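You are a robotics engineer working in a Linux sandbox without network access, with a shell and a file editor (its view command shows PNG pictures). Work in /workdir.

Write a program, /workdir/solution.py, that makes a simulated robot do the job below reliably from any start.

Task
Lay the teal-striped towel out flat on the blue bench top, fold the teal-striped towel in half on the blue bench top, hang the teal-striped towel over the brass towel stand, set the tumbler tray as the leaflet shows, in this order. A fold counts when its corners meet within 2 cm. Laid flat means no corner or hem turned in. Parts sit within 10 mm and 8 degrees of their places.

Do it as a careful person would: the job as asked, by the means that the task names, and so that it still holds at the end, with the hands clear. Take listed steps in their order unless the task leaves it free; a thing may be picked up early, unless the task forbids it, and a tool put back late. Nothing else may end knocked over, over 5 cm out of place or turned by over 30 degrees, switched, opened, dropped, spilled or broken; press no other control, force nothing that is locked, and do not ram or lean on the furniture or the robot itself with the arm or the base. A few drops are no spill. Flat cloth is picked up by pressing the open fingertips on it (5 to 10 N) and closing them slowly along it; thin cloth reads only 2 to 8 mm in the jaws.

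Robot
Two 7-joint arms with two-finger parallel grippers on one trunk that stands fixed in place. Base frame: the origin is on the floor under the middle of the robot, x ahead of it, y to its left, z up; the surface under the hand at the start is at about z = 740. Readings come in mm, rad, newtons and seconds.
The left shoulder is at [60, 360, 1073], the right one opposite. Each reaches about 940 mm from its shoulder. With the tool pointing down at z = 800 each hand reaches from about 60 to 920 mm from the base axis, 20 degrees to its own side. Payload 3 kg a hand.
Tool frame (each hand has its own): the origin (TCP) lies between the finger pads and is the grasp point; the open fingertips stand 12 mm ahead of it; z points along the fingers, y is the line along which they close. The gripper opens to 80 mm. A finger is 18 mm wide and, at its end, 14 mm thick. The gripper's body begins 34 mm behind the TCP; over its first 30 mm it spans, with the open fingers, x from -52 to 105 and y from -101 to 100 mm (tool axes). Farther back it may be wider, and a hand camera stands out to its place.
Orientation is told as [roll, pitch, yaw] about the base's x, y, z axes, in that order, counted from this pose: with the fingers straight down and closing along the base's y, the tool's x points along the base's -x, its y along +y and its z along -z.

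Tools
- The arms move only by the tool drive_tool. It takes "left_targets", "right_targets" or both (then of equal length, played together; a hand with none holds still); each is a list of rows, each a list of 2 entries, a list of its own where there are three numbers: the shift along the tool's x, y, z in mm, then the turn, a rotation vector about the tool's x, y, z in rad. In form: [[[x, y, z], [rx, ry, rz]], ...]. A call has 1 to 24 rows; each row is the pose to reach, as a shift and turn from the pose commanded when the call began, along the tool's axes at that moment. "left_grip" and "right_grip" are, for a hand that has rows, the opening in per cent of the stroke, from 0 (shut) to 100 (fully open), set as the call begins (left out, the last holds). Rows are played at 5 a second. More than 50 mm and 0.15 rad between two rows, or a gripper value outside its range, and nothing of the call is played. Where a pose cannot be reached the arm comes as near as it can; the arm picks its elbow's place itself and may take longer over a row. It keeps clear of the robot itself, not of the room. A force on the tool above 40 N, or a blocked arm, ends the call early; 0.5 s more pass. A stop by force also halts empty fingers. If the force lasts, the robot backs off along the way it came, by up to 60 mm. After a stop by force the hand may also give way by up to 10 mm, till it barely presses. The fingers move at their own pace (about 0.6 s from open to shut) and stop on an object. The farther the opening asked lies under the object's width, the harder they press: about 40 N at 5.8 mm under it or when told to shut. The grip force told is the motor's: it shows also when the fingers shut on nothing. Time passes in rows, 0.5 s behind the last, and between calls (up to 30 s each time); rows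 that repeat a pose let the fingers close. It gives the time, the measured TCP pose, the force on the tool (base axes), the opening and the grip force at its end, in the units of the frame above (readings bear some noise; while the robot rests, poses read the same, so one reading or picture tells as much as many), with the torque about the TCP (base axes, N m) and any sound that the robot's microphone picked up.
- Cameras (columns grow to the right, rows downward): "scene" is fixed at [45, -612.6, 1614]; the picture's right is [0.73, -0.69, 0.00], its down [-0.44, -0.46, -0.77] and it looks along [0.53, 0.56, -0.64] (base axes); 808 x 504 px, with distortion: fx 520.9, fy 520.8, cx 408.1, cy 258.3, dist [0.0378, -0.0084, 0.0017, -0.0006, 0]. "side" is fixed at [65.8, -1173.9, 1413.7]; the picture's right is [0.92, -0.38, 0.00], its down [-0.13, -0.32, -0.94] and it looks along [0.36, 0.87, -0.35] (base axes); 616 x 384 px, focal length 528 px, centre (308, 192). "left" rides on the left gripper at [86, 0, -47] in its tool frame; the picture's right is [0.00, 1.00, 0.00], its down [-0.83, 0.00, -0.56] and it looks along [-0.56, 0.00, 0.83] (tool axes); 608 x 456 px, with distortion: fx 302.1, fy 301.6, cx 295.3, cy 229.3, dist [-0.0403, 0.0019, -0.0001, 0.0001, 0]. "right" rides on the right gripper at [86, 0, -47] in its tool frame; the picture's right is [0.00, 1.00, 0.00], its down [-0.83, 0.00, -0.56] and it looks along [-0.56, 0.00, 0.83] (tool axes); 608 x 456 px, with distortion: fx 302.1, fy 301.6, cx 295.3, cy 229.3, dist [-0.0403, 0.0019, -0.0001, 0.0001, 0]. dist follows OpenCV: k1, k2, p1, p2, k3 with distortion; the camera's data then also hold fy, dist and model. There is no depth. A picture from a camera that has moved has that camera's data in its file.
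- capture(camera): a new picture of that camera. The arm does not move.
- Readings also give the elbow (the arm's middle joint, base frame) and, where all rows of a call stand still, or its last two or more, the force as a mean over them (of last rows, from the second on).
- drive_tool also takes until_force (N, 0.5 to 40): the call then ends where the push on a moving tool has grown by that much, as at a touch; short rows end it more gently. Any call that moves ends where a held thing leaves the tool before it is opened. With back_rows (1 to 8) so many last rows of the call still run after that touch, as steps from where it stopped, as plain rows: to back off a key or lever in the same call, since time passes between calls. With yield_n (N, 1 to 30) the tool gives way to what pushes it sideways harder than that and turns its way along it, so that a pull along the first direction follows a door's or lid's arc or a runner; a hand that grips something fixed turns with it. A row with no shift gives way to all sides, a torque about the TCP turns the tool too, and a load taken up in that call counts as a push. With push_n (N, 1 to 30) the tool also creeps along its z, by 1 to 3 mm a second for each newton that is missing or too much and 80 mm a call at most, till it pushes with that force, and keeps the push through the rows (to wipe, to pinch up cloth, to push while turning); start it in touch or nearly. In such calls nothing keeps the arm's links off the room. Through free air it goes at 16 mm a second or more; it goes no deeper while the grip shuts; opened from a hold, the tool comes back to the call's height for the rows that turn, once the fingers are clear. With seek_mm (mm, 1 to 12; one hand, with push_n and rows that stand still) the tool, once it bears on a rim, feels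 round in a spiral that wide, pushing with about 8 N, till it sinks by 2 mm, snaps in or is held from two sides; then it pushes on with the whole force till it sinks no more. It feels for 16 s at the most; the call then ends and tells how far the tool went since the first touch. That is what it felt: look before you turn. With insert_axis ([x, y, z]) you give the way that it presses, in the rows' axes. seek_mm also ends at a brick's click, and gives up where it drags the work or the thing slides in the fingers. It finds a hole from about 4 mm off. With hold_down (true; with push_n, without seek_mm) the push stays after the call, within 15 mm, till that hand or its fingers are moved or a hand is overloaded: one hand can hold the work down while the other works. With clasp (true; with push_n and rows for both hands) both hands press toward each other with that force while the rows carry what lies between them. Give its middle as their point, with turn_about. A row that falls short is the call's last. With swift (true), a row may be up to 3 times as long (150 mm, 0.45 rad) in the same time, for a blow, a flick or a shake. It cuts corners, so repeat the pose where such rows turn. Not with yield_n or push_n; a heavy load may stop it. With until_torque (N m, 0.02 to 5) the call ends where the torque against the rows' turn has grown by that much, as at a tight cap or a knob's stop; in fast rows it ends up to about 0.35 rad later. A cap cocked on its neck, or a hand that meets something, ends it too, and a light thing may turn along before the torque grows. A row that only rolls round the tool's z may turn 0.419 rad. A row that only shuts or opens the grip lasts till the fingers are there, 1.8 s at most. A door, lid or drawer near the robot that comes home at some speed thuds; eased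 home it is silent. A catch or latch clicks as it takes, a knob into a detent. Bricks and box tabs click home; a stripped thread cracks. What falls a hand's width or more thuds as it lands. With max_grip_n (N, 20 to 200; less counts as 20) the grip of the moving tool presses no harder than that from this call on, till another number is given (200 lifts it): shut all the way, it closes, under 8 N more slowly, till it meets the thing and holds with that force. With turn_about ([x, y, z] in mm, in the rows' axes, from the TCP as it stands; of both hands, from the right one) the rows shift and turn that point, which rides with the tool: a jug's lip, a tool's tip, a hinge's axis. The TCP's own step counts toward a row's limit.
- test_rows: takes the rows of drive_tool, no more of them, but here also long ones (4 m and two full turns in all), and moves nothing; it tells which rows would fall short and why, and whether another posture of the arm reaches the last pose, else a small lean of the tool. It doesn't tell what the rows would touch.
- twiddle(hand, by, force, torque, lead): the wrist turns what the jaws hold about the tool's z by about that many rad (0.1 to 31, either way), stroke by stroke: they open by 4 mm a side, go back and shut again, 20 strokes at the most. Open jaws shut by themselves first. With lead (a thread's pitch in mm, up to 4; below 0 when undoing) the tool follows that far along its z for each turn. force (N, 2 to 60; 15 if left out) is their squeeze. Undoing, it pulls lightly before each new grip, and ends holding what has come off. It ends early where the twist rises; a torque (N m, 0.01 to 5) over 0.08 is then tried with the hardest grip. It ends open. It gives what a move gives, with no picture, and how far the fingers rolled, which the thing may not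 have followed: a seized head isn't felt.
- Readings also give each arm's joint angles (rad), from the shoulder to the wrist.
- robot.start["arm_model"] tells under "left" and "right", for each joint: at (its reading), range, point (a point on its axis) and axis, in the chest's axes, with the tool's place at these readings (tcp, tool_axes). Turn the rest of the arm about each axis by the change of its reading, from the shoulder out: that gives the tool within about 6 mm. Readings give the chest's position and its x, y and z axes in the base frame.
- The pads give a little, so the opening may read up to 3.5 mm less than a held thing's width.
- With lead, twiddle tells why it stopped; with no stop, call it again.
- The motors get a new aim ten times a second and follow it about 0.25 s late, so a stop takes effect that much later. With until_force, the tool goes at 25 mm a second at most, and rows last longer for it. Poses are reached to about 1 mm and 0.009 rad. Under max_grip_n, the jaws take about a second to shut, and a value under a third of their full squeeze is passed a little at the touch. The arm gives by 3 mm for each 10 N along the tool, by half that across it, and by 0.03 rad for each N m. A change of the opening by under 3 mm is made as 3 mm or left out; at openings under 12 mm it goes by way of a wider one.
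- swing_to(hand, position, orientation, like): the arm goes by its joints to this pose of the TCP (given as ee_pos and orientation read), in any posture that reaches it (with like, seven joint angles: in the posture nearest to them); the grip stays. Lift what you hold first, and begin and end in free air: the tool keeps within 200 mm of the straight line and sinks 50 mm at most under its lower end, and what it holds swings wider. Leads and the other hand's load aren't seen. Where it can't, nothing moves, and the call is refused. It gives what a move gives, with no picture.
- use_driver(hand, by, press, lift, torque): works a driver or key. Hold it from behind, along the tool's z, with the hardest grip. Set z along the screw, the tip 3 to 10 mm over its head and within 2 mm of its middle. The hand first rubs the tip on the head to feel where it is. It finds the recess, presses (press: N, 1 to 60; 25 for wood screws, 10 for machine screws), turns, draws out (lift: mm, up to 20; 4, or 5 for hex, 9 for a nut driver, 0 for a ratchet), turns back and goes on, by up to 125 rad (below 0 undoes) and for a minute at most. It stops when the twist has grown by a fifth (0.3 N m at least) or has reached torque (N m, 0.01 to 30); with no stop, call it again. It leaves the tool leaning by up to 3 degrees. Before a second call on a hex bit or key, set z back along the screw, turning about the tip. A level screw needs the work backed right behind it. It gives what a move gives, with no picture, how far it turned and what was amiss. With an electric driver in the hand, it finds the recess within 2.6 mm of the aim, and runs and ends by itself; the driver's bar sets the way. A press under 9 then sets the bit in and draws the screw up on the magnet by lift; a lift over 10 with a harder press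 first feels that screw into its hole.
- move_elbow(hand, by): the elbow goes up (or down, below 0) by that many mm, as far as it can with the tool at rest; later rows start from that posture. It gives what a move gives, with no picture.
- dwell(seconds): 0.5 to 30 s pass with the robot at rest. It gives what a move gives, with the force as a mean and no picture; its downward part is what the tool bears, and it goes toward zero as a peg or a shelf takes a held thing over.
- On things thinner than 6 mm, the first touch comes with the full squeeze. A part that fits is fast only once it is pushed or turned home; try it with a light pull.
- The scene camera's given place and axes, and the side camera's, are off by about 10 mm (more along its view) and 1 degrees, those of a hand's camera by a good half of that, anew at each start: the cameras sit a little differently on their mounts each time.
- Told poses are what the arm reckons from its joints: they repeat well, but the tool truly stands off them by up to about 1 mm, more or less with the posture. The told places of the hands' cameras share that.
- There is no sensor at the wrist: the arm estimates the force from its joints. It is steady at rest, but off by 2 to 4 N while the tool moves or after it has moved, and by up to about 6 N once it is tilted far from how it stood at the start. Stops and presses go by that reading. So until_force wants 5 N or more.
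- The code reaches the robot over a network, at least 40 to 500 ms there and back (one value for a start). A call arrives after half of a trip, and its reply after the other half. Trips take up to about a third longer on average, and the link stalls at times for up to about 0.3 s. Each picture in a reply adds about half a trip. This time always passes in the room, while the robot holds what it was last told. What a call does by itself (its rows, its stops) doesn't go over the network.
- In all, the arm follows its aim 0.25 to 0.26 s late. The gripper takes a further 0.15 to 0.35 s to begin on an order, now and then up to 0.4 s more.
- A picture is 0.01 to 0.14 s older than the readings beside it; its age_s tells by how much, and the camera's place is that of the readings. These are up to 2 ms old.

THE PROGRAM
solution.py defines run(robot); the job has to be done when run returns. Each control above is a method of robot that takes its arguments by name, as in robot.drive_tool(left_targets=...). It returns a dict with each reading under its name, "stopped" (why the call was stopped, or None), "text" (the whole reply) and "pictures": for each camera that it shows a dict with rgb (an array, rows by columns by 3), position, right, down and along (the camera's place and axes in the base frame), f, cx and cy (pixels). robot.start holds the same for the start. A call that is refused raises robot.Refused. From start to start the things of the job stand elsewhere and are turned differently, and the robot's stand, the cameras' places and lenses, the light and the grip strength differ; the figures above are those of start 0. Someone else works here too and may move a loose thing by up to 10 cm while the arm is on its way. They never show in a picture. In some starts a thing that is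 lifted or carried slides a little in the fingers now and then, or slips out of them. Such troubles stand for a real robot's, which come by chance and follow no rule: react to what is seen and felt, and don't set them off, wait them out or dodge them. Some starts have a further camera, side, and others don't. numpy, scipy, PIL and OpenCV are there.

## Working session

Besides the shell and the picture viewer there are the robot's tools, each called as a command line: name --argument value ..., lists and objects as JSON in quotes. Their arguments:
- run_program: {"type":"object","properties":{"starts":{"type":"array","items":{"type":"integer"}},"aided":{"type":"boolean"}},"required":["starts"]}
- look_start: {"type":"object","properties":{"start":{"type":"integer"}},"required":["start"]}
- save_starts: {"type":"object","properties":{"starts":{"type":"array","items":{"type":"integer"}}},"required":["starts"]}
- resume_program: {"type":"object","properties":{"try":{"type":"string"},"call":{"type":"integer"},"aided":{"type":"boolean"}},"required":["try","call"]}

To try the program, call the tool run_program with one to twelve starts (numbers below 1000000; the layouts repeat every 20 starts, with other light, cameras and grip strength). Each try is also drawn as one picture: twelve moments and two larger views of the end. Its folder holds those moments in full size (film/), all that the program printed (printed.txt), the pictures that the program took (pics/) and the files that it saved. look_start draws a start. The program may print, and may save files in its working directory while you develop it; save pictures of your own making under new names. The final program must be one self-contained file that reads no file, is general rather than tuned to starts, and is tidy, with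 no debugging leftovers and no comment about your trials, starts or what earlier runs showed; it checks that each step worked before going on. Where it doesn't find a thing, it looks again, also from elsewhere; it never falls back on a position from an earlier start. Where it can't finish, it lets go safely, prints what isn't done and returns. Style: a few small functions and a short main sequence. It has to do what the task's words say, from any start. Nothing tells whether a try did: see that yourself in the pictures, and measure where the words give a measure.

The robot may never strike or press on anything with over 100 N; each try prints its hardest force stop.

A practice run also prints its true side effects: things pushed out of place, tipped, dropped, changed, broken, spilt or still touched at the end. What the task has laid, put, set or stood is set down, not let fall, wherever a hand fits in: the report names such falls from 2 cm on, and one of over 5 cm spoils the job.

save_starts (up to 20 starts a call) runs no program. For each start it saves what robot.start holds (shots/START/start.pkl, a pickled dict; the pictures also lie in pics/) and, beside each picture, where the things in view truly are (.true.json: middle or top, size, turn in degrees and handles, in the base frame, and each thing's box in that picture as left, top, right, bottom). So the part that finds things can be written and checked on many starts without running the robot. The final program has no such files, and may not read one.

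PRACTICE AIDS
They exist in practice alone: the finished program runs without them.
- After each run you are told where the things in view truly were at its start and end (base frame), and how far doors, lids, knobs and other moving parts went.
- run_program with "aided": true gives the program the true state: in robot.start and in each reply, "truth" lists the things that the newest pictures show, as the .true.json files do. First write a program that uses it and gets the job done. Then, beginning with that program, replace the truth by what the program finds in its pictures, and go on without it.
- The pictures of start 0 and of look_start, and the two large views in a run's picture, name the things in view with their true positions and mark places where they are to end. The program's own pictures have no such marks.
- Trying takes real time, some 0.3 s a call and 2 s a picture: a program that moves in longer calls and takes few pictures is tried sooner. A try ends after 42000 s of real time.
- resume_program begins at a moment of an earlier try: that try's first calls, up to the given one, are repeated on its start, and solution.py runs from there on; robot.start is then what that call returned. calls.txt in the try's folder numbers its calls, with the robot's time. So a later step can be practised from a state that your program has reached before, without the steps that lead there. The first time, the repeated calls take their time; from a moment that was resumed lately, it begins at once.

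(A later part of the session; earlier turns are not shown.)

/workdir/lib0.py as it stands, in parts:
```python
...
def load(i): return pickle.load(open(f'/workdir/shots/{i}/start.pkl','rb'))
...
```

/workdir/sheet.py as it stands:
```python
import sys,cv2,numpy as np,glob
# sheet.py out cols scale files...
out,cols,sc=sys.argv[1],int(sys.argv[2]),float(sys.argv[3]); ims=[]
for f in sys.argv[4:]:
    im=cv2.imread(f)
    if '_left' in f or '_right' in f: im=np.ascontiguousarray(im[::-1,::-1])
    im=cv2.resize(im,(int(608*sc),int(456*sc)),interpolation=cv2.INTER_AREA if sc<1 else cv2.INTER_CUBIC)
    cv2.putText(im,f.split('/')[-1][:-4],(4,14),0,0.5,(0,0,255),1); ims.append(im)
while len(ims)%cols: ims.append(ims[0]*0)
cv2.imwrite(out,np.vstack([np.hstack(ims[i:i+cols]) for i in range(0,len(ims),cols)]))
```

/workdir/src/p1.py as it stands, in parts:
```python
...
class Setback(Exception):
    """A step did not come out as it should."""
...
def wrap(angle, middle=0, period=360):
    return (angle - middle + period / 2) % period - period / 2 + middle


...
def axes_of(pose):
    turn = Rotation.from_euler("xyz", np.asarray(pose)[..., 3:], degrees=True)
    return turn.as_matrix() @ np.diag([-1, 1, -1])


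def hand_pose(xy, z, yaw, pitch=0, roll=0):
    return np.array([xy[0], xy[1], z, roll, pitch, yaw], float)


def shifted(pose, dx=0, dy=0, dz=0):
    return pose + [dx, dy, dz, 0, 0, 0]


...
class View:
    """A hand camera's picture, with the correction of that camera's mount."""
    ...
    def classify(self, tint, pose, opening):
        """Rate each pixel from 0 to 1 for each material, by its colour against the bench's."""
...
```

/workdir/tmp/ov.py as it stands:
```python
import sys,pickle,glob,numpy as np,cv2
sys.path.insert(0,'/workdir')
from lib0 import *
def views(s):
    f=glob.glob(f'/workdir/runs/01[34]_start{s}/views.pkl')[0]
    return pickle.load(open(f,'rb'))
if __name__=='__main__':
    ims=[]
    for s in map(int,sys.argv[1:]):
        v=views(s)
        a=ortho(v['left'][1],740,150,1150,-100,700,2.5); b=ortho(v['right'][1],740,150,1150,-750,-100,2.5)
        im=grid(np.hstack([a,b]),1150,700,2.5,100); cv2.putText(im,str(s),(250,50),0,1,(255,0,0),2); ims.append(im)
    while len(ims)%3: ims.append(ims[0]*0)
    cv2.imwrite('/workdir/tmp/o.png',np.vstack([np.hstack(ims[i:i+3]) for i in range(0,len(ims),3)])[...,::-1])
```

View /workdir/tmp/b.png

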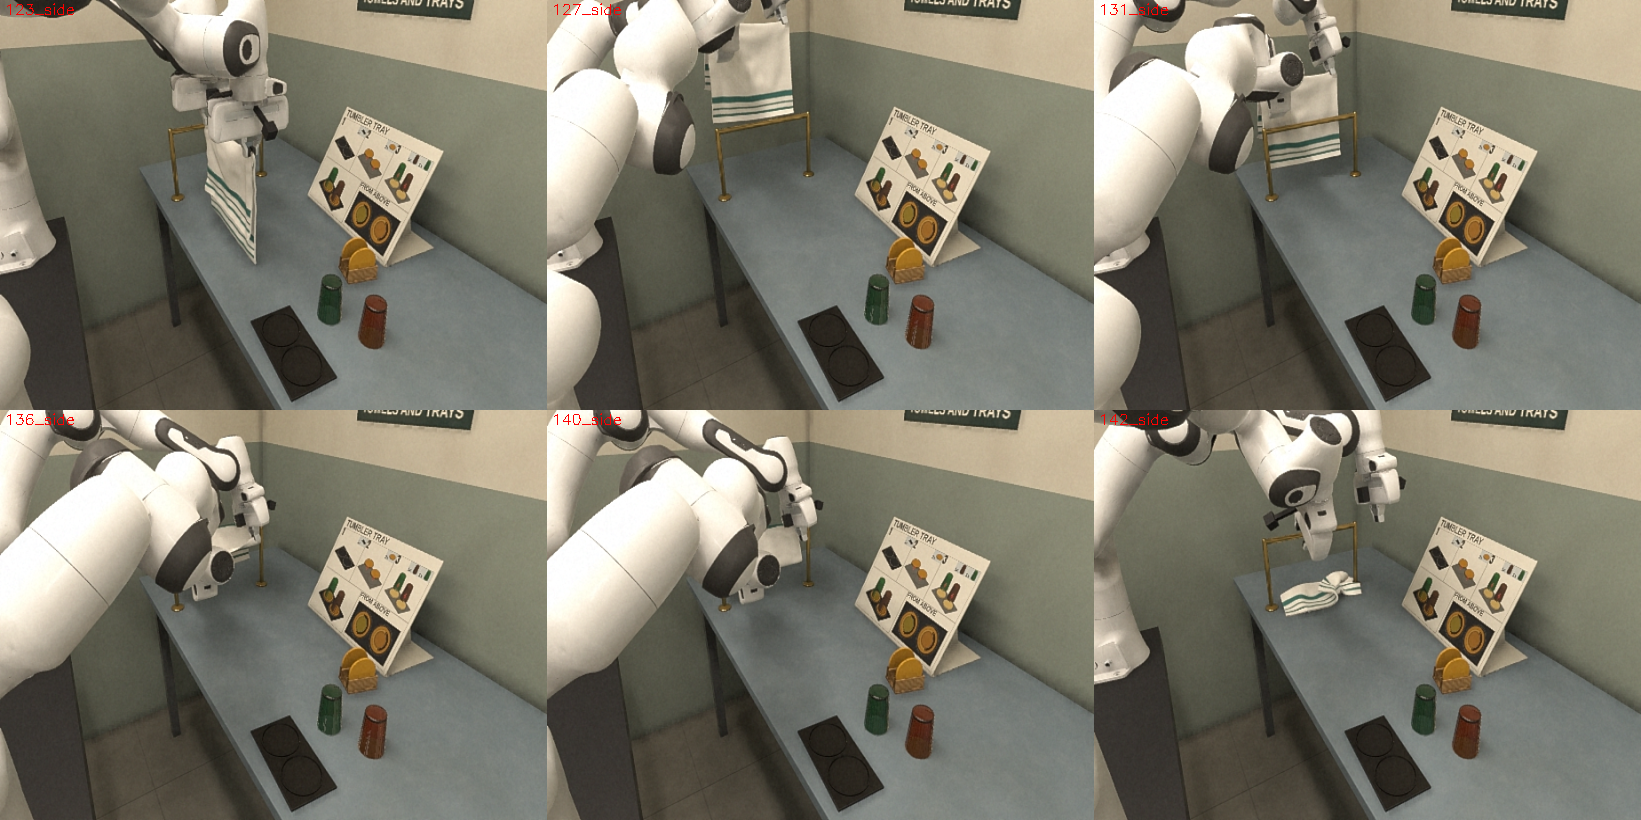

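```bash
cd /workdir; for r in 009 010; do echo == $r; sed -n '/^def run/,$p' runs/${r}_start3/solution.py; cut -c1-400 runs/${r}_start3/printed.txt; done; echo == 011;  cut -c1-400 runs/011_start3/printed.txt; echo; for r in 016 017; do echo == $r; sed -n '/^def run/,$p' runs/${r}_start3/solution.py; done; cut -c1-330 runs/017_start3/printed.txt | head -30
```

```text
== 009
def run(robot):
    b=Bot(robot)
    print(robot.test_rows(left_targets=[[[0,-300,300],[0,0,0]],[[-400,-500,300],[0,0,0]]]))
    b.path({'left':[([560,120,1000],tool(-90)),([600,50,950],tool(-180))],'right':[([510,-200,1000],tool(0)),([510,-176,900],tool(0))]})
    pinch2(b,'right',[506,-176],tool(0)); b.snap('right')
    b.path({'right':[([500,-176,775],None),([400,-170,785],None)]},step=20); st(b,'right')
    c=corners(b)
    f=c[1]; u=c[0]-c[1]; u[2]=0; u/=np.linalg.norm(u); n=np.array([u[1],-u[0],0]); print(u,n)
    yaw=np.degrees(np.arctan2(u[1],u[0])); yaw=yaw-360 if yaw>0 else yaw
    pinch2(b,'left',f+u*22+n*22,tool(yaw)); b.snap('left')
    pl,pr=b.pos('left'),b.pos('right'); sep=np.linalg.norm((pl-pr)[:2]); print('sep',sep)
    pts=[]
    for a,z,cx,cy in [(0,900,520,-120),(20,1050,530,-20),(55,1170,520,60),(90,1215,510,100)]:
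        d=np.array([np.cos(np.radians(a)),np.sin(np.radians(a)),0])*245/2; m=np.array([cx,cy,z])
        pts.append(((m+d,tool(-180+a)),(m-d,tool(a))))
    go(b,pts,step=30,hold=3); st(b,'left'); st(b,'right'); corners(b); b.snap('left'); b.snap('right')
    go(b,[both(b,490,1210,100,252),both(b,520,1185,100,252),both(b,755,980,100,252)],step=20); c=corners(b); st(b,'left'); st(b,'right')
    go(b,[both(b,700,935,100,252),both(b,600,860,100,252)],step=20); c=corners(b); b.snap('left'); b.snap('right')
    x0=(c[2,0]+c[3,0])/2; y0=(c[2,1]+c[3,1])/2
    go(b,[both(b,x0+45,795,y0,252),both(b,x0+22,768,y0,252)],step=15); c=corners(b); b.snap('left'); b.snap('right'); st(b,'left'); st(b,'right')
    go(b,[both(b,x0+22,768,y0,252),both(b,x0+22,768,y0,252),both(b,x0+16,768,y0,252),both(b,x0+16,768,y0,252)],grips={'left':30,'right':30}); b.snap('left'); b.snap('right')
    go(b,[both(b,x0+16,860,y0,252)],step=30); corners(b)
    b.path({'left':[look_pose([620,100,740],400,0,5)],'right':[([500,-350,1100],tool(0))]},grips={'left':80})
    corners(b,'left')
{'stopped': None, 'text': 'left hand would fall short: row 2 (row 2: the arm is stretched; short by 427.0 mm and 0.0 rad; no clear posture reaches the last pose from here)', 'left hand would fall short': 'row 2 (row 2: the arm is stretched; short by 427.0 mm and 0.0 rad; no clear posture reaches the last pose from here)', 'truth': [{'name': 'teal-striped towel', 'centre': [622.0, 42.0, 744.0], 'co
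above right [ 505.9 -176.2  761.8] F [-1.5 -1.4 -1. ] w 35.7 0.0 t 69.3
press right [ 506.2 -176.2  756.3] F [-0.7 -2.2  6.5] w 35.7 0.0 t 70.7
shut right [ 506.6 -175.1  756.3] F [-2.  -0.3  8.3] w 3.4 23.9 t 74.5
 right [ 399.6 -171.   781.2] F [ 0.2 -1.1  0.6] w 3.4 24.0 t 77.2
([[379.0, -173.0, 767.0], [660.0, -235.0, 747.0], [755.0, 218.0, 743.0], [467.0, 258.0, 744.0]], 0.96, 772.0)
[-0.97651302  0.21545839  0.        ] [0.21545839 0.97651302 0.        ]
above left [ 640.6 -200.3  833.9] F [0.5 1.9 1.6] w 35.7 0.1 t 80.4
press left [ 640.5 -200.   829. ] F [0.8 0.9 2.2] w 35.7 0.1 t 81.8
shut left [ 640.3 -199.8  822.8] F [-0.5  0.9  2.3] w 0.0 19.3 t 84.0
sep 242.51614379253184
 left [ 511.5  222.7 1213.7] F [ 0.7  0.9 -0.8] w 0.0 18.3 t 91.5
 right [ 510.4  -22.1 1214.7] F [ 1.1 -1.4 -1.5] w 3.0 25.1 t 91.5
([[513.0, -42.0, 1201.0], [573.0, -10.0, 927.0], [558.0, 112.0, 743.0], [522.0, -101.0, 766.0]], 0.15, 1206.0)
([[757.0, -46.0, 967.0], [701.0, -91.0, 743.0], [556.0, 110.0, 743.0], [497.0, -113.0, 743.0]], 0.31, 971.0)
 left [755.  226.2 980.6] F [-0.4  2.2  1.7] w 0.0 18.5 t 97.8
 right [755.2 -26.1 981.1] F [-1.4 -0.4  0.3] w 3.0 23.5 t 97.8
([[602.0, -46.0, 845.0], [700.0, -92.0, 743.0], [556.0, 109.0, 743.0], [497.0, -112.0, 743.0]], 0.31, 850.0)
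([[550.0, -146.0, 754.0], [690.0, -106.0, 743.0], [560.0, 106.0, 743.0], [495.0, -113.0, 743.0]], 0.3, 810.0)
 left [548.7 124.6 768.7] F [0.4 0.3 4.3] w 0.0 19.5 t 105.9
 right [ 548.  -126.7  768.4] F [ 0.5 -1.7  2.6] w 3.0 23.9 t 105.9
([[539.0, -148.0, 767.0], [690.0, -106.0, 743.0], [560.0, 106.0, 743.0], [495.0, -113.0, 743.0]], 0.3, 803.0)
([[539.0, -148.0, 767.0], [690.0, -106.0, 743.0], [560.0, 106.0, 743.0], [495.0, -113.0, 743.0]], 0.3, 803.0)
== 010
def run(robot):
    b=Bot(robot)
    b.path({'left':[([620,250,900],tool(0))]})
    pinch3(b,'left',[620,250],tool(0))
    b.path({'left':[([620,255,764],None),([620,315,764],None)]},step=20)
    b.path({'left':[([620,315,764],None),([620,325,764],None),([620,335,764],None)]},grips={'left':36})
    b.path({'left':[([620,250,900],None),([620,120,1000],tool(-90)),([640,50,950],tool(-180,25))],'right':[(None,None),([510,-200,1000],tool(0)),([510,-176,900],tool(0))]})
    c=corners(b)
    pinch3(b,'right',c[0]+[22,22,0],tool(0)); b.snap('right')
    pinch3(b,'left',c[1]+[-22,22,0],tool(-180,25)); b.snap('left')
    if min(b.width('left'),b.width('right'))<1.5: return
    pl,pr=b.pos('left'),b.pos('right'); sep=np.linalg.norm((pl-pr)[:2]); print('sep',sep)
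    pts=[]
    for a,z,cx,cy,t in [(0,860,600,-70,25),(20,1020,560,0,10),(55,1170,530,60,0),(90,1215,510,100,0)]:
        d=np.array([np.cos(np.radians(a)),np.sin(np.radians(a)),0])*240/2; m=np.array([cx,cy,z])
        pts.append(((m+d,tool(-180+a,t)),(m-d,tool(a))))
    go(b,pts,step=30,hold=3); st(b,'left'); st(b,'right'); corners(b); b.snap('left'); b.snap('right')
    go(b,[both(b,490,1210,100,252),both(b,520,1185,100,252),both(b,755,980,100,252)],step=20); c=corners(b); st(b,'left'); st(b,'right')
    go(b,[both(b,700,935,100,252),both(b,600,860,100,252)],step=20); c=corners(b); b.snap('left'); b.snap('right')
    x0=(c[2,0]+c[3,0])/2; y0=(c[2,1]+c[3,1])/2
    go(b,[both(b,x0+45,795,y0,252),both(b,x0+22,768,y0,252)],step=15); c=corners(b); b.snap('left'); b.snap('right'); st(b,'left'); st(b,'right')
    go(b,[both(b,x0+22,768,y0,252),both(b,x0+22,768,y0,252),both(b,x0+16,768,y0,252),both(b,x0+16,768,y0,252)],grips={'left':30,'right':30}); b.snap('left'); b.snap('right')
    go(b,[both(b,x0+16,860,y0,252)],step=30); corners(b)
    b.path({'left':[look_pose([620,100,740],400,0,5)],'right':[([500,-350,1100],tool(0))]},grips={'left':80})
    corners(b,'left')
above left [619.7 250.5 760.6] F [-0.3  1.2  1.9] w 36.5 0.0 t 64.9
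press left [619.9 250.7 756.9] F [0.1 2.2 2.4] w 36.5 0.1 t 66.3
shut left [620.1 250.4 755.9] F [0.  0.7 5.5] w 3.8 15.8 t 69.5
([[471.0, -120.0, 743.0], [755.0, -122.0, 748.0], [753.0, 353.0, 743.0], [479.0, 347.0, 745.0]], 0.97, 759.0)
above right [492.9 -98.6 759.9] F [-1.  -0.6  2.1] w 35.7 0.1 t 83.0
press right [492.9 -98.6 757.3] F [-0.8 -1.7  4.7] w 35.7 0.1 t 84.4
shut right [493.  -98.2 756.8] F [-0.7 -2.   6.5] w 3.4 17.3 t 86.8
above left [683.6 -69.6 854.9] F [-0.1  1.4 -1.2] w 35.7 0.1 t 90.3
press left [687.6 -69.9 846.3] F [ 1.1  1.8 -1.3] w 35.7 0.1 t 91.7
shut left [690.9 -69.6 836.9] F [0.2 0.8 0.8] w 0.0 19.0 t 93.7
== 011
above left [619.7 250.5 760.6] F [-0.3  1.2  1.9] w 36.5 0.0 t 64.9
press left [619.9 250.7 756.9] F [0.1 2.2 2.4] w 36.5 0.1 t 66.3
shut left [620.1 250.4 755.9] F [0.  0.7 5.5] w 3.8 15.8 t 69.5
([[471.0, -120.0, 743.0], [755.0, -122.0, 748.0], [753.0, 353.0, 743.0], [479.0, 347.0, 745.0]], 0.97, 759.0)
0 0 left hand would fall short: row 1, 2 (row 1: the arm is stretched; short by 11.0 mm and 0.017 rad; no clear posture reaches the last pose from here; it does with the tool turned by [-0.367, -0.367, 0.0] rad about the base axes)
0 10 left hand would fall short: row 1 (row 1: the arm would meet the other arm; short by 22.0 mm and 0.035 rad; no clear posture reaches the last pose from here; it does with the tool turned by [-0.367, -0.367, -0.07] rad about the base axes)
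right hand would fall short: row 1 (row 1: the arm would meet the other arm; short by 11.0 mm and 0.0 rad; another posture of the arm reaches the last pose)
-10 10 every row is in reach
-20 10 every row is in reach
-20 20 every row is in reach
0 20 left hand would fall short: row 1, 2 (row 1: the arm would meet the other arm; short by 50.0 mm and 0.017 rad; no clear posture reaches the last pose from here; it does with the tool turned by [0.0, -0.262, 0.0] rad about the base axes)
right hand would fall short: row 1, 2 (row 1: the arm would meet the other arm; short by 5.0 mm and 0.0 rad; another posture of the arm reaches the last pose)
above right [487.2 -99.3 762.3] F [ 0.2 -2.8  0.1] w 33.8 0.0 t 84.8
press right [489.2 -98.6 758.2] F [-0.1 -3.4  6.2] w 35.3 0.0 t 86.7
shut right [489.6 -98.2 758.1] F [ 0.5 -0.4  6.4] w 3.4 22.3 t 91.5
above left [ 727.5 -100.7  763.3] F [1.5 0.8 0.5] w 35.7 0.0 t 94.3
press left [ 730.4 -100.5  757.3] F [-0.2  0.1  3.9] w 35.7 0.2 t 95.7
shut left [ 732.3 -100.6  757.1] F [0.4 2.1 7.6] w 9.5 24.4 t 98.5
sep 242.71186621176963
 left [ 512.1  218.8 1212.2] F [2.3 0.9 0.2] w 3.0 24.1 t 106.3
 right [ 510.6  -18.5 1211.3] F [-0.4 -0.8  0.5] w 3.0 21.4 t 106.3
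([[513.0, -37.0, 1199.0], [532.0, 211.0, 1168.0], [526.0, 228.0, 747.0], [519.0, -65.0, 759.0]], 0.08, 1210.0)
([[756.0, -43.0, 968.0], [775.0, 216.0, 936.0], [520.0, 226.0, 744.0], [495.0, -68.0, 743.0]], 0.6, 976.0)
 left [753.4 227.  979.3] F [-0.4 -1.2  1.9] w 3.0 23.6 t 112.5
 right [754.  -25.  979.6] F [-2.1 -0.3  0.9] w 3.0 21.0 t 112.5
([[602.0, -46.0, 848.0], [621.0, 214.0, 819.0], [520.0, 226.0, 744.0], [495.0, -68.0, 743.0]], 0.51, 859.0)
([[532.0, -65.0, 757.0], [560.0, 201.0, 761.0], [516.0, 227.0, 744.0], [495.0, -68.0, 743.0]], 0.47, 769.0)
 left [528.9 204.4 768.8] F [ 1.2 -1.3  4.5] w 3.4 23.9 t 119.9
 right [530.5 -46.9 769.4] F [-0.3  1.2  0.7] w 3.4 21.6 t 119.9
([[494.0, -64.0, 765.0], [510.0, 228.0, 759.0], [519.0, 228.0, 743.0], [491.0, -67.0, 743.0]], 0.47, 765.0)
([[494.0, -64.0, 765.0], [510.0, 228.0, 759.0], [519.0, 228.0, 743.0], [491.0, -67.0, 743.0]], 0.47, 765.0)

== 016
def run(robot):
    b=Bot(robot)
    print(robot.start['arm_model'])
    b.path({'left':[([520,250,1000],tool(-90))],'right':[([520,-50,1000],tool(90))]})
    for front,ys in [(210,260),(210,360),(210,470),(260,410),(310,360),(315,460),(365,415),(455,410),(455,460)]:
        for phi,phl in [(45,0),(60,0),(75,0),(90,0),(75,20),(75,-20)]:
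            xc=front+265; yc=ys-300; xm=front+220; L=[];R=[]
            def add(c,a,f):
                d=RZ(-a)@np.array([0,130.,0]); c=np.array(c,float)
                Rr=RZ(-a+90)@RX(phi*f)@tool(0); Rl=RZ(-a+90)@RX(phl*f)@tool(-180)
                R.append((c-d-Rr[:,2]*[25,25,0],Rr)); L.append((c+d-Rl[:,2]*[25,25,0],Rl))
            add([xc,yc,860],0,0); add([xc,yc,760],0,0); add([xc-120,yc,1030],0,0); add([front+190,yc+30,1130],45,.4); add([xm,ys-140,1205],90,1)
            add([xm,ys+22,1205],90,1); add([xm,ys+22,1085],90,1); add([xm,ys-85,1040],90,1); add([xm,ys-120,960],90,1); add([xm,ys-90,890],90,1)
            t=test(b,{'left':L,'right':R}); print(front,ys,phi,phl,t[:330].replace('\n',' | ').replace('would fall short','').replace('the arm ',''))
== 017
def run(robot):
    b=Bot(robot)
    b.path({'left':[([520,250,1000],tool(-90))],'right':[([520,-50,1000],tool(90))]})
    for front,ys in [(455,410),(455,460),(210,470),(210,260)]:
        for phi,yr in [(60,0),(75,0),(90,0),(75,-20),(90,-20),(90,-35)]:
          out=[]
          for phl,pl in [(0,10),(0,20),(0,35),(-20,10),(-20,20),(-20,35),(-40,20),(-40,35)]:
            xc=front+265; yc=ys-300; xm=front+220; L=[];R=[]
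            def add(c,a,f):
                d=RZ(-a)@np.array([0,130.,0]); c=np.array(c,float)
                Rr=RZ(-a+90+yr*f)@RX(phi*f)@tool(0); Rl=RZ(-a+90)@RX(phl*f)@RY(-pl*f)@tool(-180)
                R.append((c-d-Rr[:,2]*[25,25,0],Rr)); L.append((c+d-Rl[:,2]*[25,25,0],Rl))
            add([xc,yc,860],0,0); add([xc,yc,760],0,0); add([xc-120,yc,1030],0,0); add([front+190,yc+30,1130],45,.5); add([xm,ys-140,1205],90,1)
            add([xm,ys+22,1205],90,1); add([xm,ys+22,1085],90,1); add([xm,ys-85,1040],90,1); add([xm,ys-120,960],90,1); add([xm,ys-90,890],90,1)
            t=test(b,{'left':L,'right':R})
            out.append('ok' if 'short' not in t else '/'.join(m[0][0]+m[1]+('M' if 'meet' in m[2] else 's')+m[3] for m in re.findall(r'(left|right) hand.*?\(row (\d+): (.*?); short by (\d+)',t)))
          print(front,ys,phi,yr,' '.join(out))
455 410 60 0 r6s6 l7M102/r5M24 l7M78/r5M101 r6s6 r6s6 l7M73/r6M116 r6s6 r6s6
455 410 75 0 ok ok l7M103/r5M55 ok ok ok ok ok
455 410 90 0 ok ok l7M105/r5M5 ok ok ok ok ok
455 410 75 -20 ok ok l7M101/r5M44 ok ok ok ok ok
455 410 90 -20 ok ok l7M98/r6M144 ok ok ok ok ok
455 410 90 -35 l9M29/r8s114 l10M67/r8s114 l7M86/r5s10 l10M67/r8s114 l10M57/r8s114 l10M67/r8s114 r8s114 l10M51/r8s114
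455 460 60 0 l6M40/r6s56 l6M153/r5M25 l7M75/r5M117 r6s56 r6s56 l8M108/r5M21 r6s56 r6s56
455 460 75 0 r6s31 l7M50/r6s31 l7M101/r5M85 r6s31 r6s31 l7M89/r6s31 r6s31 r6s31
455 460 90 0 r6s24 r6s24 l7M104/r5M17 r6s24 r6s24 r6s24 r6s24 r6s24
455 460 75 -20 r6s16 r6s16 l7M106/r5M75 r6s16 r6s16 l7M90/r6s16 r6s16 r6s16
455 460 90 -20 r6s25 r6s25 l7M98/r5M19 r6s25 r6s25 r6s25 r6s25 r6s25
455 460 90 -35 l10M33/r6s35 l7M9/r6s35 l6M52/r6M94 r6s35 r6s35 r6s35 r6s35 r6s35
210 470 60 0 ok ok l7M101/r5M57 ok ok l7M91/r6M54 ok ok
210 470 75 0 ok ok l7M101/r6M146 ok ok l8M108/r8M108 ok ok
210 470 90 0 ok ok l7M105/r6M95 ok ok ok ok ok
210 470 75 -20 r9M57 r9M57 l7M106/r6M105 l10s72/r6s14 l10M71/r9M57 l8M98/r8M98 l10M30/r7M13 l8M69/r7M13
210 470 90 -20 r6M146 r6M146 l7M99/r5s26 r6M146 r6M146 r6M146 r6M146 r6M146
210 470 90 -35 r5M24 r5M24 r5M24 r5M24 r5M24 r5M24 r5M24 r5M24
210 260 60 0 ok ok l7M45/r6M44 ok ok ok ok ok
210 260 75 0 ok ok ok ok ok ok ok ok
210 260 90 0 ok ok ok ok ok ok ok ok
210 260 75 -20 r9s50 r9s50 r9s50 r9s50 r9s50 r9s50 r9s50 r9s50
210 260 90 -20 r7M105 r7M105 l8M68/r7M105 r7M105 r7M105 r7M105 r7M105 r7M105
210 260 90 -35 r6M82 r6M82 r6M82 r6M82 r6M82 r6M82 r6M82 r6M82
```

View /workdir/runs/011_start3/film.png

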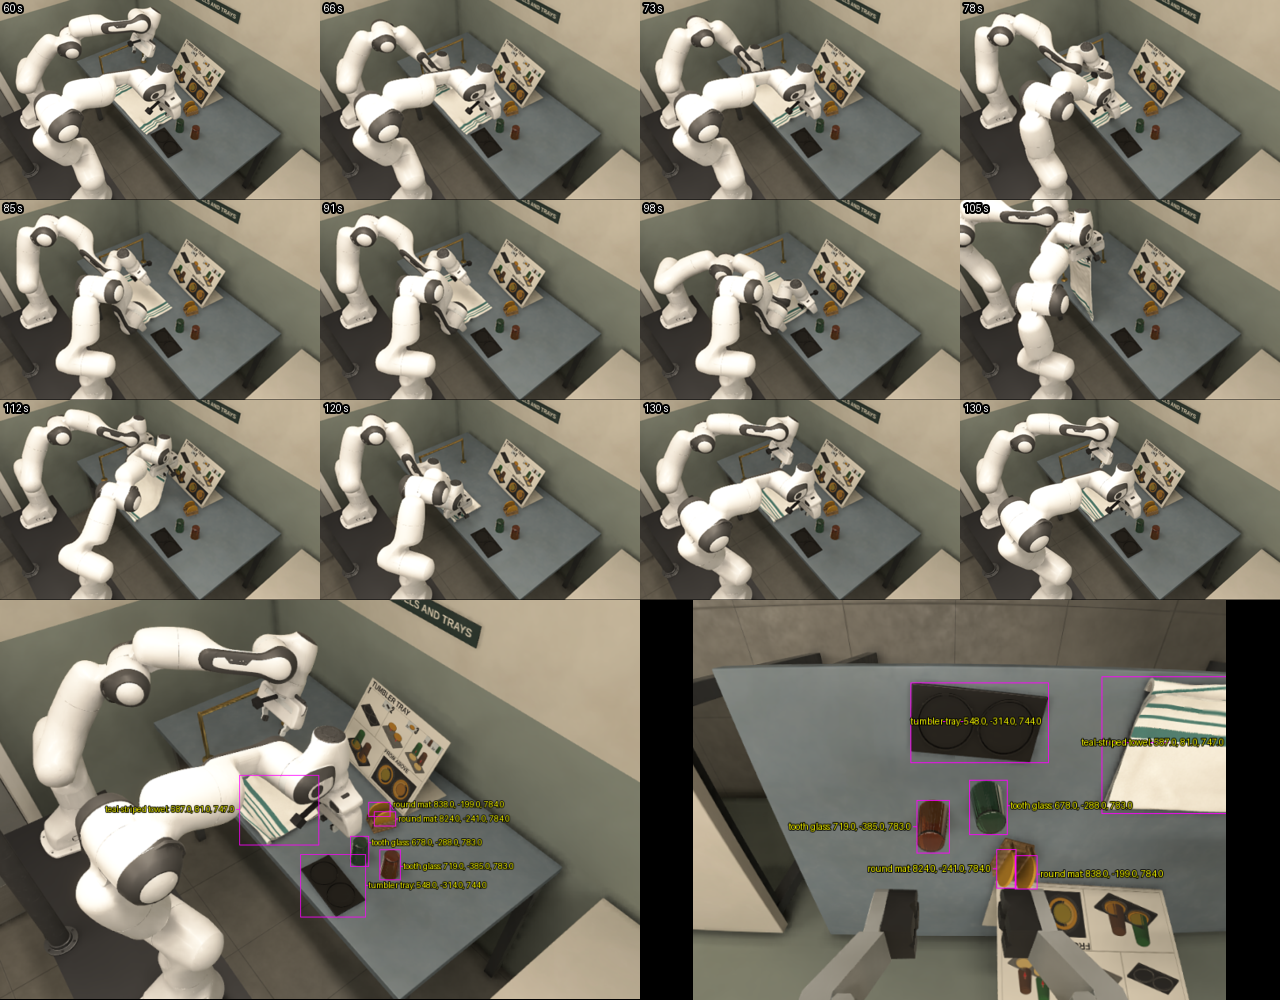

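```bash
cd /workdir; sed -n '/^def run/,$p' runs/014_start30/solution.py; cat runs/014_start30/calls.txt; sed -n '/^def run/,$p' runs/007_start3/solution.py; cut -c1-300 runs/007_start3/printed.txt;  cut -c1-600 runs/008_start3/printed.txt; cat tmp/ba.py | head -30
```

```text
def run(robot):
    b=Bot(robot)
    V=[(([520,150,740],560,0,5),([570,-300,740],560,0,5)),
       (([600,330,740],520,35,25),([600,-380,740],500,-35,25)),
       (([620,40,740],480,-60,32),([620,-200,740],480,60,32))]
    out={'left':[robot.start['pictures']['left']],'right':[robot.start['pictures']['right']]}
    for l,r in V:
        b.path({'left':[look_pose(*l)],'right':[look_pose(*r)]},hold=1)
        for h in out: out[h].append(b.snap(h))
    pickle.dump(out,open('views.pkl','wb'))
1 2.1 s drive_tool
2 2.4 s capture
3 2.7 s capture
4 4.7 s drive_tool
5 4.9 s capture
6 5.2 s capture
7 8.6 s drive_tool
8 8.8 s capture
9 9.1 s capture
def run(robot):
    b=Bot(robot)
    b.path({'left':[([556,222,900],tool(-100))],'right':[([520,-60,900],tool(60))]})
    pinch(b,'left',[560,224],-100)
    b.snap('left')
    b.move('right',[514,26,880],tool(50))
    pinch(b,'right',[514,26],50,opening=36)
    b.snap('right')
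    pl,pr=b.pos('left'),b.pos('right')
    b.path({'left':[(pl+[0,0,60],None)],'right':[(pr+[0,0,60],None)]},step=20); st(b,'left'); st(b,'right')
    b.snap('left');b.snap('right')
    b.path({'left':[([600,260,1100],tool(-90))],'right':[([600,-60,1100],tool(90))]},step=30); st(b,'left'); st(b,'right')
    b.snap('side'); print(towel_truth(b))
    for k in range(4):
        b.path({'left':[([600,280+20*k,1100],tool(-90))],'right':[([600,-80-20*k,1100],tool(90))]},step=10,hold=2); st(b,'left'); st(b,'right')
        b.snap('side'); print(towel_truth(b))
        if abs(b.force('left')[1]-b.force('right')[1])>12: break
    b.snap('left');b.snap('right');b.snap('scene')
above left [560.2 224.4 764.5] F [-0.1  1.7  2.3] w 44.1 0.1 t 5.9
stopped stopped in row 4 (left hand): the force on the tool changed by as much as was asked; the commanded pose now lies on the row's line, as far along as the tool got
touch left [560.3 224.4 756.5] F [0.9 1.5 1.6] w 44.1 0.1 t 7.6
press left [560.2 224.  755.7] F [-0.4  2.1  6.7] w 44.1 0.1 t 9.0
shut left [560.4 223.5 755.9] F [1.4 1.  7. ] w 8.4 5.0 t 16.2
above right [514.1  26.  764.8] F [ 0.6 -2.9 -0.1] w 35.7 0.0 t 20.6
stopped stopped in row 4 (right hand): the force on the tool changed by as much as was asked; the commanded pose now lies on the row's line, as far along as the tool got
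touch right [514.2  25.7 757.7] F [-0.3 -1.9  2.4] w 35.7 0.1 t 22.1
press right [514.3  25.4 756.9] F [-1.9 -2.3  6.1] w 35.7 0.0 t 23.5
shut right [515.2  25.5 756.6] F [-0.7 -1.5  6.8] w 4.9 15.6 t 26.9
 left [560.  223.7 815.8] F [1.2 1.4 1.2] w 4.2 23.7 t 29.3
 right [514.8  25.2 813.5] F [ 0.1 -2.7  0.4] w 4.9 15.4 t 29.3
 left [ 599.7  260.4 1100.4] F [ 0.1 -0.7  0.2] w 4.2 24.3 t 33.2
 right [ 601.9  -59.6 1099.1] F [ 0.1 -1.3  0. ] w 4.6 15.2 t 33.2
{'name': 'teal-striped towel', 'centre': [596.0, 102.0, 948.0], 'corners': [[599.0, -104.0, 885.0], [598.0, 279.0, 1068.0], [528.0, 322.0, 862.0], [580.0, -101.0, 849.0]], 'top_z': 1098.0, 'own_corners': [[595.0, -83.0, 1087.0], [595.0, -107.0, 848.0], [528.0, 322.0, 862.0], [587.0, 266.0, 1075.0]],
 left [ 600.4  280.1 1099.3] F [ 0.4 -0.6  1.9] w 4.2 23.9 t 35.5
 right [ 600.   -80.6 1099.7] F [-0.7 -0.8 -1. ] w 4.6 15.3 t 35.5
{'name': 'teal-striped towel', 'centre': [603.0, 101.0, 954.0], 'corners': [[589.0, 333.0, 865.0], [580.0, 337.0, 849.0], [593.0, -104.0, 1088.0], [613.0, -112.0, 846.0]], 'top_z': 1099.0, 'own_corners': [[593.0, -104.0, 1088.0], [613.0, -112.0, 846.0], [580.0, 337.0, 849.0], [588.0, 286.0, 1074.0]]
 left [ 599.4  299.7 1100.4] F [1.5 0.  1. ] w 4.2 23.9 t 37.5
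 right [ 599.6  -99.5 1100.6] F [-0.4 -1.7 -0.6] w 4.6 15.5 t 37.5
{'name': 'teal-striped towel', 'centre': [601.0, 100.0, 963.0], 'corners': [[614.0, -119.0, 881.0], [598.0, 334.0, 864.0], [590.0, 339.0, 847.0], [592.0, -123.0, 1088.0]], 'top_z': 1099.0, 'own_corners': [[592.0, -123.0, 1088.0], [615.0, -118.0, 844.0], [590.0, 339.0, 847.0], [587.0, 306.0, 1075.0]]
 left [ 600.3  319.3 1100.1] F [ 2.  -2.5  0.7] w 4.2 23.9 t 39.8
 right [ 600.7 -119.1 1099.3] F [-2.   1.3  0.4] w 4.6 15.1 t 39.8
{'name': 'teal-striped towel', 'centre': [602.0, 101.0, 976.0], 'corners': [[624.0, -120.0, 1059.0], [617.0, 336.0, 863.0], [597.0, 334.0, 1049.0], [590.0, -140.0, 1089.0]], 'top_z': 1098.0, 'own_corners': [[590.0, -140.0, 1089.0], [619.0, -121.0, 841.0], [611.0, 339.0, 846.0], [588.0, 325.0, 1075.0
 left [ 599.9  331.5 1100.3] F [  0.6 -20.8   1. ] w 4.2 23.9 t 42.1
 right [ 597.9 -132.4 1101.1] F [-0.7 20.1 -0.1] w 4.6 14.7 t 42.1
{'name': 'teal-striped towel', 'centre': [604.0, 103.0, 986.0], 'corners': [[614.0, -137.0, 1076.0], [613.0, 338.0, 865.0], [588.0, 338.0, 1075.0], [586.0, -148.0, 1089.0]], 'top_z': 1100.0, 'own_corners': [[586.0, -148.0, 1089.0], [603.0, -115.0, 843.0], [606.0, 340.0, 848.0], [588.0, 338.0, 1075.0
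 left [ 801.3  258.3 1010.4] F [ 0.5 -1.9  3.7] w 4.2 24.3 t 43.5
 right [ 800.5 -180.8 1010.9] F [-0.9  2.   0.2] w 4.6 15.0 t 43.5
 left [521.7 259.3 758.1] F [-1.5 -0.9  5.8] w 4.2 23.9 t 51.9
 right [ 522.  -179.4  757.6] F [-1.5  2.2  2.8] w 4.6 15.1 t 51.9
{'name': 'teal-striped towel', 'centre': [622.0, 42.0, 744.0], 'corners': [[761.0, -192.0, 748.0], [759.0, 285.0, 743.0], [474.0, 265.0, 744.0], [486.0, -198.0, 743.0]], 'top_z': 760.0, 'own_corners': [[486.0, -198.0, 743.0], [761.0, -192.0, 748.0], [759.0, 285.0, 743.0], [474.0, 265.0, 744.0]], 'lies_open': 0.97}
import sys,time,itertools
sys.path.insert(0,'/workdir/tmp')
from ov import *
from scipy.optimize import least_squares
from scipy.spatial.transform import Rotation as Rot
def axes(p): return np.stack([p['right'],p['down'],p['along']],1)
def feats(p):
    g=cv2.cvtColor(p['rgb'],cv2.COLOR_RGB2GRAY)
    k,d=cv2.SIFT_create(1200,contrastThreshold=0.015).detectAndCompute(g,None)
    uv=np.array([q.pt for q in k])-0.25
    return ray(p,uv)@axes(p),d
def calib(V,sig=(0.01,5.)):
    F=[feats(p) for h,p in V]; M=[]
    for i,j in itertools.combinations(range(len(V)),2):
        m=cv2.BFMatcher().knnMatch(F[i][1],F[j][1],k=2)
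        for a,b in m:
            if a.distance<0.8*b.distance: M.append((i,j,*F[i][0][a.queryIdx],*F[j][0][a.trainIdx]))
    M=np.array(M); I,J=M[:,0].astype(int),M[:,1].astype(int); A,B=M[:,2:5],M[:,5:8]
    H=np.array([h=='right' for h,p in V],int); R0=np.array([axes(p) for h,p in V]); P0=np.array([p['position'] for h,p in V])
    def geo(x):
        x=x.reshape(2,6); R=R0@Rot.from_rotvec(x[H,:3]).as_matrix(); P=P0+np.einsum('nij,nj->ni',R0,x[H,3:])
        a=np.einsum('nij,nj->ni',R[I],A); b=np.einsum('nij,nj->ni',R[J],B); d=P[J]-P[I]
        n=np.cross(a,b); nn=(n*n).sum(1); s=(np.cross(d,b)*n).sum(1)/nn; t=(np.cross(d,a)*n).sum(1)/nn
        gap=(d*n).sum(1)/np.sqrt(nn)
        return 300*gap/np.hypot(s,t),(P[I]+a*s[:,None]+P[J]+b*t[:,None])/2,np.minimum(s,t),nn
    x=np.zeros(12); e,X,s,nn=geo(x); keep=(abs(e)<15)&(s>200)&(s<1600)&(nn>0.01)
    for sc in (3,0.5):
        f=lambda x:np.r_[geo(x)[0][keep],x/np.tile(np.repeat(sig,3),2)]
        r=least_squares(lambda x:np.r_[sc*np.arcsinh(geo(x)[0][keep]/sc)/sc**.5,x/np.tile(np.repeat(sig,3),2)],x,loss='cauchy',x_scale=np.tile(np.repeat(sig,3),2)); x=r.x
        e,X,s,nn=geo(x); keep&=abs(e)<2.5*sc**.5+.0
```

```bash
cd /workdir; ls runs/008_start3/pics/*.png; python3 sheet.py tmp/b.png 4 0.7 $(ls runs/008_start3/pics/*.png | tail -8) $(ls runs/018_start3/pics/*_{left,right}.png | sort | head -4)
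```

```text
runs/008_start3/pics/032_side.png
runs/008_start3/pics/036_side.png
runs/008_start3/pics/038_left.png
runs/008_start3/pics/039_right.png
runs/008_start3/pics/042_left.png
runs/008_start3/pics/043_right.png
runs/008_start3/pics/045_left.png
runs/008_start3/pics/046_right.png
runs/008_start3/pics/050_left.png
```

View /workdir/tmp/b.png

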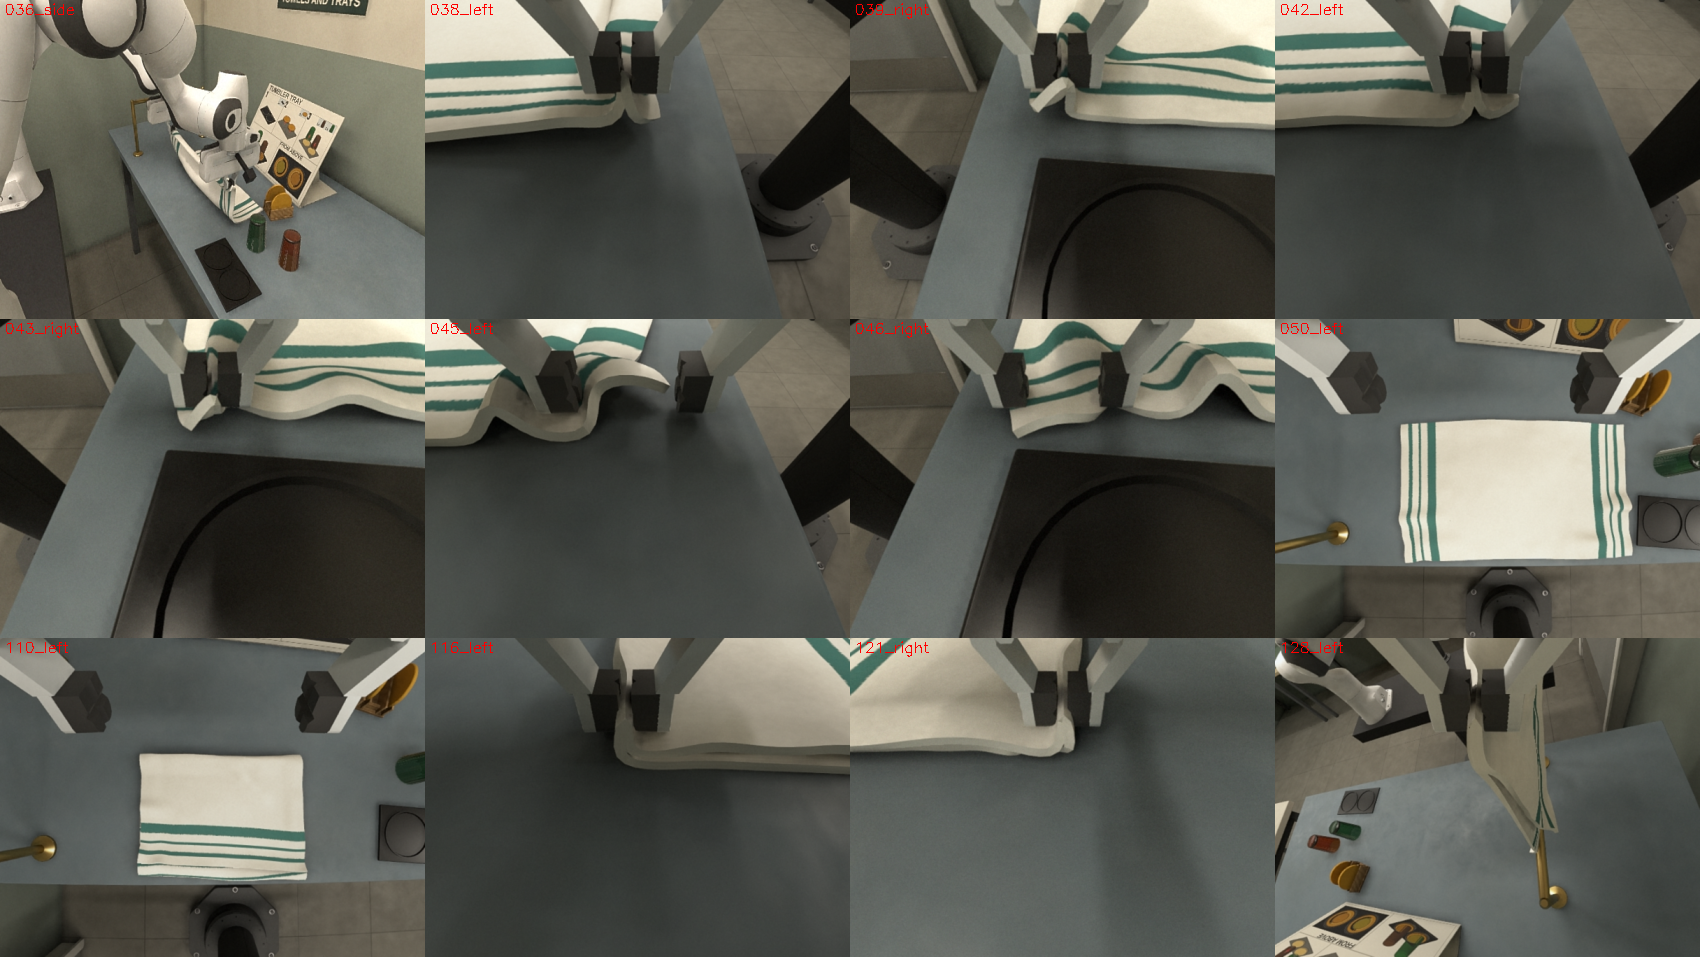

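```bash
cd /workdir
python3 - <<'E'
import json,glob
for f in glob.glob('/workdir/shots/3/**/*.true.json',recursive=True)[:1]:
    print(json.dumps(json.load(open(f)))[:2500])
E
cat > src/p2.py <<'E'


# ------------------------------------------------------------------ the robot

def hand_boxes(opening):
    """Boxes in the tool frame round the fingers, their links, body, camera, handle and wrist."""
    half = opening / 2
    return np.array([[[-10, -half - 15, -10], [10, half + 15, 12]],
                     [[-12, -half - 35, -34], [12, half + 35, -10]],
                     [[-52, -101, -110], [35, 101, -34]],
                     [[35, -22, -72], [108, 22, -30]],
                     [[-92, -25, -150], [0, 25, -100]],
                     [[-60, -60, -270], [60, 60, -110]]])


def box_distance(points, low, high):
    """From each point to a box; below zero inside it."""
    beyond = np.maximum(low - points, points - high)
    return np.linalg.norm(np.maximum(beyond, 0), axis=-1) + np.minimum(beyond.max(-1), 0)


def between(waypoints, step=45, turn=7.5):
    """Poses that lead through the waypoints, for one hand or for both, in small enough steps."""
    poses = []
    for start, end in zip(waypoints, waypoints[1:]):
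        change = (end - start).reshape(-1, 6)
        count = max(np.linalg.norm(change[:, :3], axis=1).max() / step,
                    abs(change[:, 3:]).sum(1).max() / turn, 1)
        poses.extend(np.linspace(start, end, int(np.ceil(count)) + 1)[1:])
    return np.array(poses)


def rows_from(start, poses):
    axes = axes_of(start)
    turns = Rotation.from_matrix(axes.T @ axes_of(poses)).as_rotvec()
    return np.stack([(poses[:, :3] - start[:3]) @ axes, turns], 1).tolist()


class Cell:
    """The robot, with what it has found out about its cameras and the bench."""

    def __init__(self, robot):
        self.robot, self.state = robot, dict(robot.start)
        self.mounts, self.tints = {}, {}
        self.places, self.bodies = {}, {}
        self.front = None

    def pose(self, hand):
        roll, pitch, yaw = np.degrees(self.state[hand + "_orientation"])
        return np.array([*self.state[hand + "_ee_pos"], roll, pitch, wrap(yaw, MID_YAW[hand])])

    def width(self, hand):
        return self.state[hand + "_width"]

    def picture(self, hand):
        return self.robot.capture(camera=hand)["pictures"][hand]

    def look(self, hand):
        view = View(self.picture(hand), self.mounts[hand])
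        return view.classify(self.tints[hand], self.pose(hand), self.width(hand))

    def note(self, name, place, shape):
        self.places[name], self.bodies[name] = place, put(shape, place)

    def obstacles(self, without=()):
        return np.concatenate([body for name, body in self.bodies.items() if name not in without])

    def clearance(self, hand, poses, opening, without=()):
        """The least distance from the hand, at any of these poses, to the things on the bench."""
        points, boxes, least = self.obstacles(without), hand_boxes(opening), 60
        for pose in np.reshape(poses, (-1, 6)):
            axes = axes_of(pose)
            flange = pose[:3] - 207 * axes[:, 2]
            inward = np.cross(axes[:, 2], np.cross(SHOULDER[hand] - flange, axes[:, 2]))
            joint = flange + 88 * inward / np.linalg.norm(inward)
            local = (points[np.linalg.norm(points - pose[:3], axis=1) < 340] - pose[:3]) @ axes
            least = min(least, np.linalg.norm(points - joint, axis=1).min() - 85,
                        box_distance(local[:, None], boxes[:, 0], boxes[:, 1]).min(initial=least))
        return least

    def reaches(self, paths):
        """Whether the hands can follow these waypoints from where they are."""
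        waypoints = [np.array([self.pose(hand) for hand in paths]), *np.stack(list(paths.values()), 1)]
        poses = between(waypoints, step=np.inf, turn=100)
        rows = {hand + "_targets": rows_from(self.pose(hand), poses[:, i]) for i, hand in enumerate(paths)}
        return "short" not in self.robot.test_rows(**rows)["text"]

    def move(self, paths, opening=None, step=45, hold=0, **options):
        """Lead hands through their waypoints, {hand: poses}; tells whether a touch ended it."""
        starts = np.array([self.pose(hand) for hand in paths])
        poses = between([starts, *np.stack(list(paths.values()), 1)], step)
        poses = np.concatenate([poses, poses[-1:].repeat(hold, 0)])
        for part in np.array_split(poses, -(-len(poses) // 22)):
            for i, hand in enumerate(paths):
                options[hand + "_targets"] = rows_from(starts[i], part[:, i])
                if opening is not None:
                    options[hand + "_grip"] = opening / 0.8
            self.state.update(self.robot.drive_tool(**options))
            if self.state["stopped"] and "as was asked" in self.state["stopped"]:
                return True
            if self.state["stopped"]:
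                raise Setback(self.state["stopped"])
            starts = part[-1]
            missed = max(np.linalg.norm(self.pose(hand)[:3] - starts[i, :3]) for i, hand in enumerate(paths))
            if missed > 10 and "push_n" not in options:
                raise Setback("an arm did not reach its pose")
        return False

    def grip(self, hand, opening, hold=2, **options):
        self.move({hand: [self.pose(hand)]}, opening, hold=hold, **options)

    def route(self, hand, goal, without=()):
        """Waypoints to a pose: straight where that is clear, else over the things in the way."""
        start = self.pose(hand)
        for height in (0, BENCH + 180, BENCH + 260, BENCH + 340):
            route = [shifted(pose, dz=max(height - pose[2], 0)) for pose in (start, goal)] + [goal]
            route = route[2:] if height == 0 else route
            ends = self.clearance(hand, [start, goal], 80, without)
            if self.clearance(hand, between([start, *route], 25), 80, without) >= min(25, ends - 2):
                break
        return route

    def travel(self, hand, goal, opening=None):
        self.move({hand: self.route(hand, goal)}, opening)

    def park(self, hand):
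        self.travel(hand, hand_pose([420, 1.05 * SHOULDER[hand][1]], BENCH + 380, MID_YAW[hand] / 2))


def choose(options, room, usable, what, enough=15, least=3):
    """The first usable option with enough room; failing that, the usable one with the most."""
    tight = []
    for option in options:
        space = room(option)
        if space >= enough and usable(option):
            return option
        if least <= space < enough:
            tight.append((-space, len(tight), option))
    for _, _, option in sorted(tight):
        if usable(option):
            return option
    raise Setback("there is no room to " + what)
E
```

```text
{"time_s": 0.0, "things": [{"name": "teal-striped towel", "centre": [614.0, 87.0, 760.0], "corners": [[731.0, 123.0, 745.0], [536.0, 245.0, 744.0], [484.0, 23.0, 743.0], [686.0, 7.0, 764.0]], "top_z": 800.0, "own_corners": [[484.0, 23.0, 743.0], [598.0, 62.0, 743.0], [721.0, 75.0, 762.0], [536.0, 245.0, 744.0]], "lies_open": 0.33, "box": [219, 193, 307, 248]}, {"name": "blue bench top", "top": [815.0, 20.0, 740.0], "size": [1420.0, 680.0], "yaw": -90.0}, {"name": "tumbler tray", "centre": [548.0, -314.0, 744.0], "size": [200.0, 106.0, 9.0], "yaw": 85.0, "tilt": 0, "foot_top_z": [740.0, 749.0], "box": [282, 286, 380, 377]}, {"name": "round mat", "centre": [838.0, -199.0, 784.0], "size": [76.0, 76.0, 6.0], "yaw": -18.0, "tilt": 90, "foot_top_z": [744.0, 824.0], "box": [385, 222, 414, 243]}, {"name": "tooth glass", "centre": [678.0, -288.0, 783.0], "size": [59.0, 58.0, 85.0], "yaw": -87.0, "tilt": 180, "foot_top_z": [740.0, 825.0], "box": [357, 257, 386, 305]}, {"name": "round mat", "centre": [824.0, -241.0, 784.0], "size": [76.0, 76.0, 6.0], "yaw": -18.0, "tilt": 90, "foot_top_z": [744.0, 824.0], "box": [392, 232, 423, 253]}, {"name":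 "tooth glass", "centre": [719.0, -385.0, 783.0], "size": [59.0, 58.0, 85.0], "yaw": -122.0, "tilt": 180, "foot_top_z": [740.0, 825.0], "box": [403, 276, 437, 327]}]}
```

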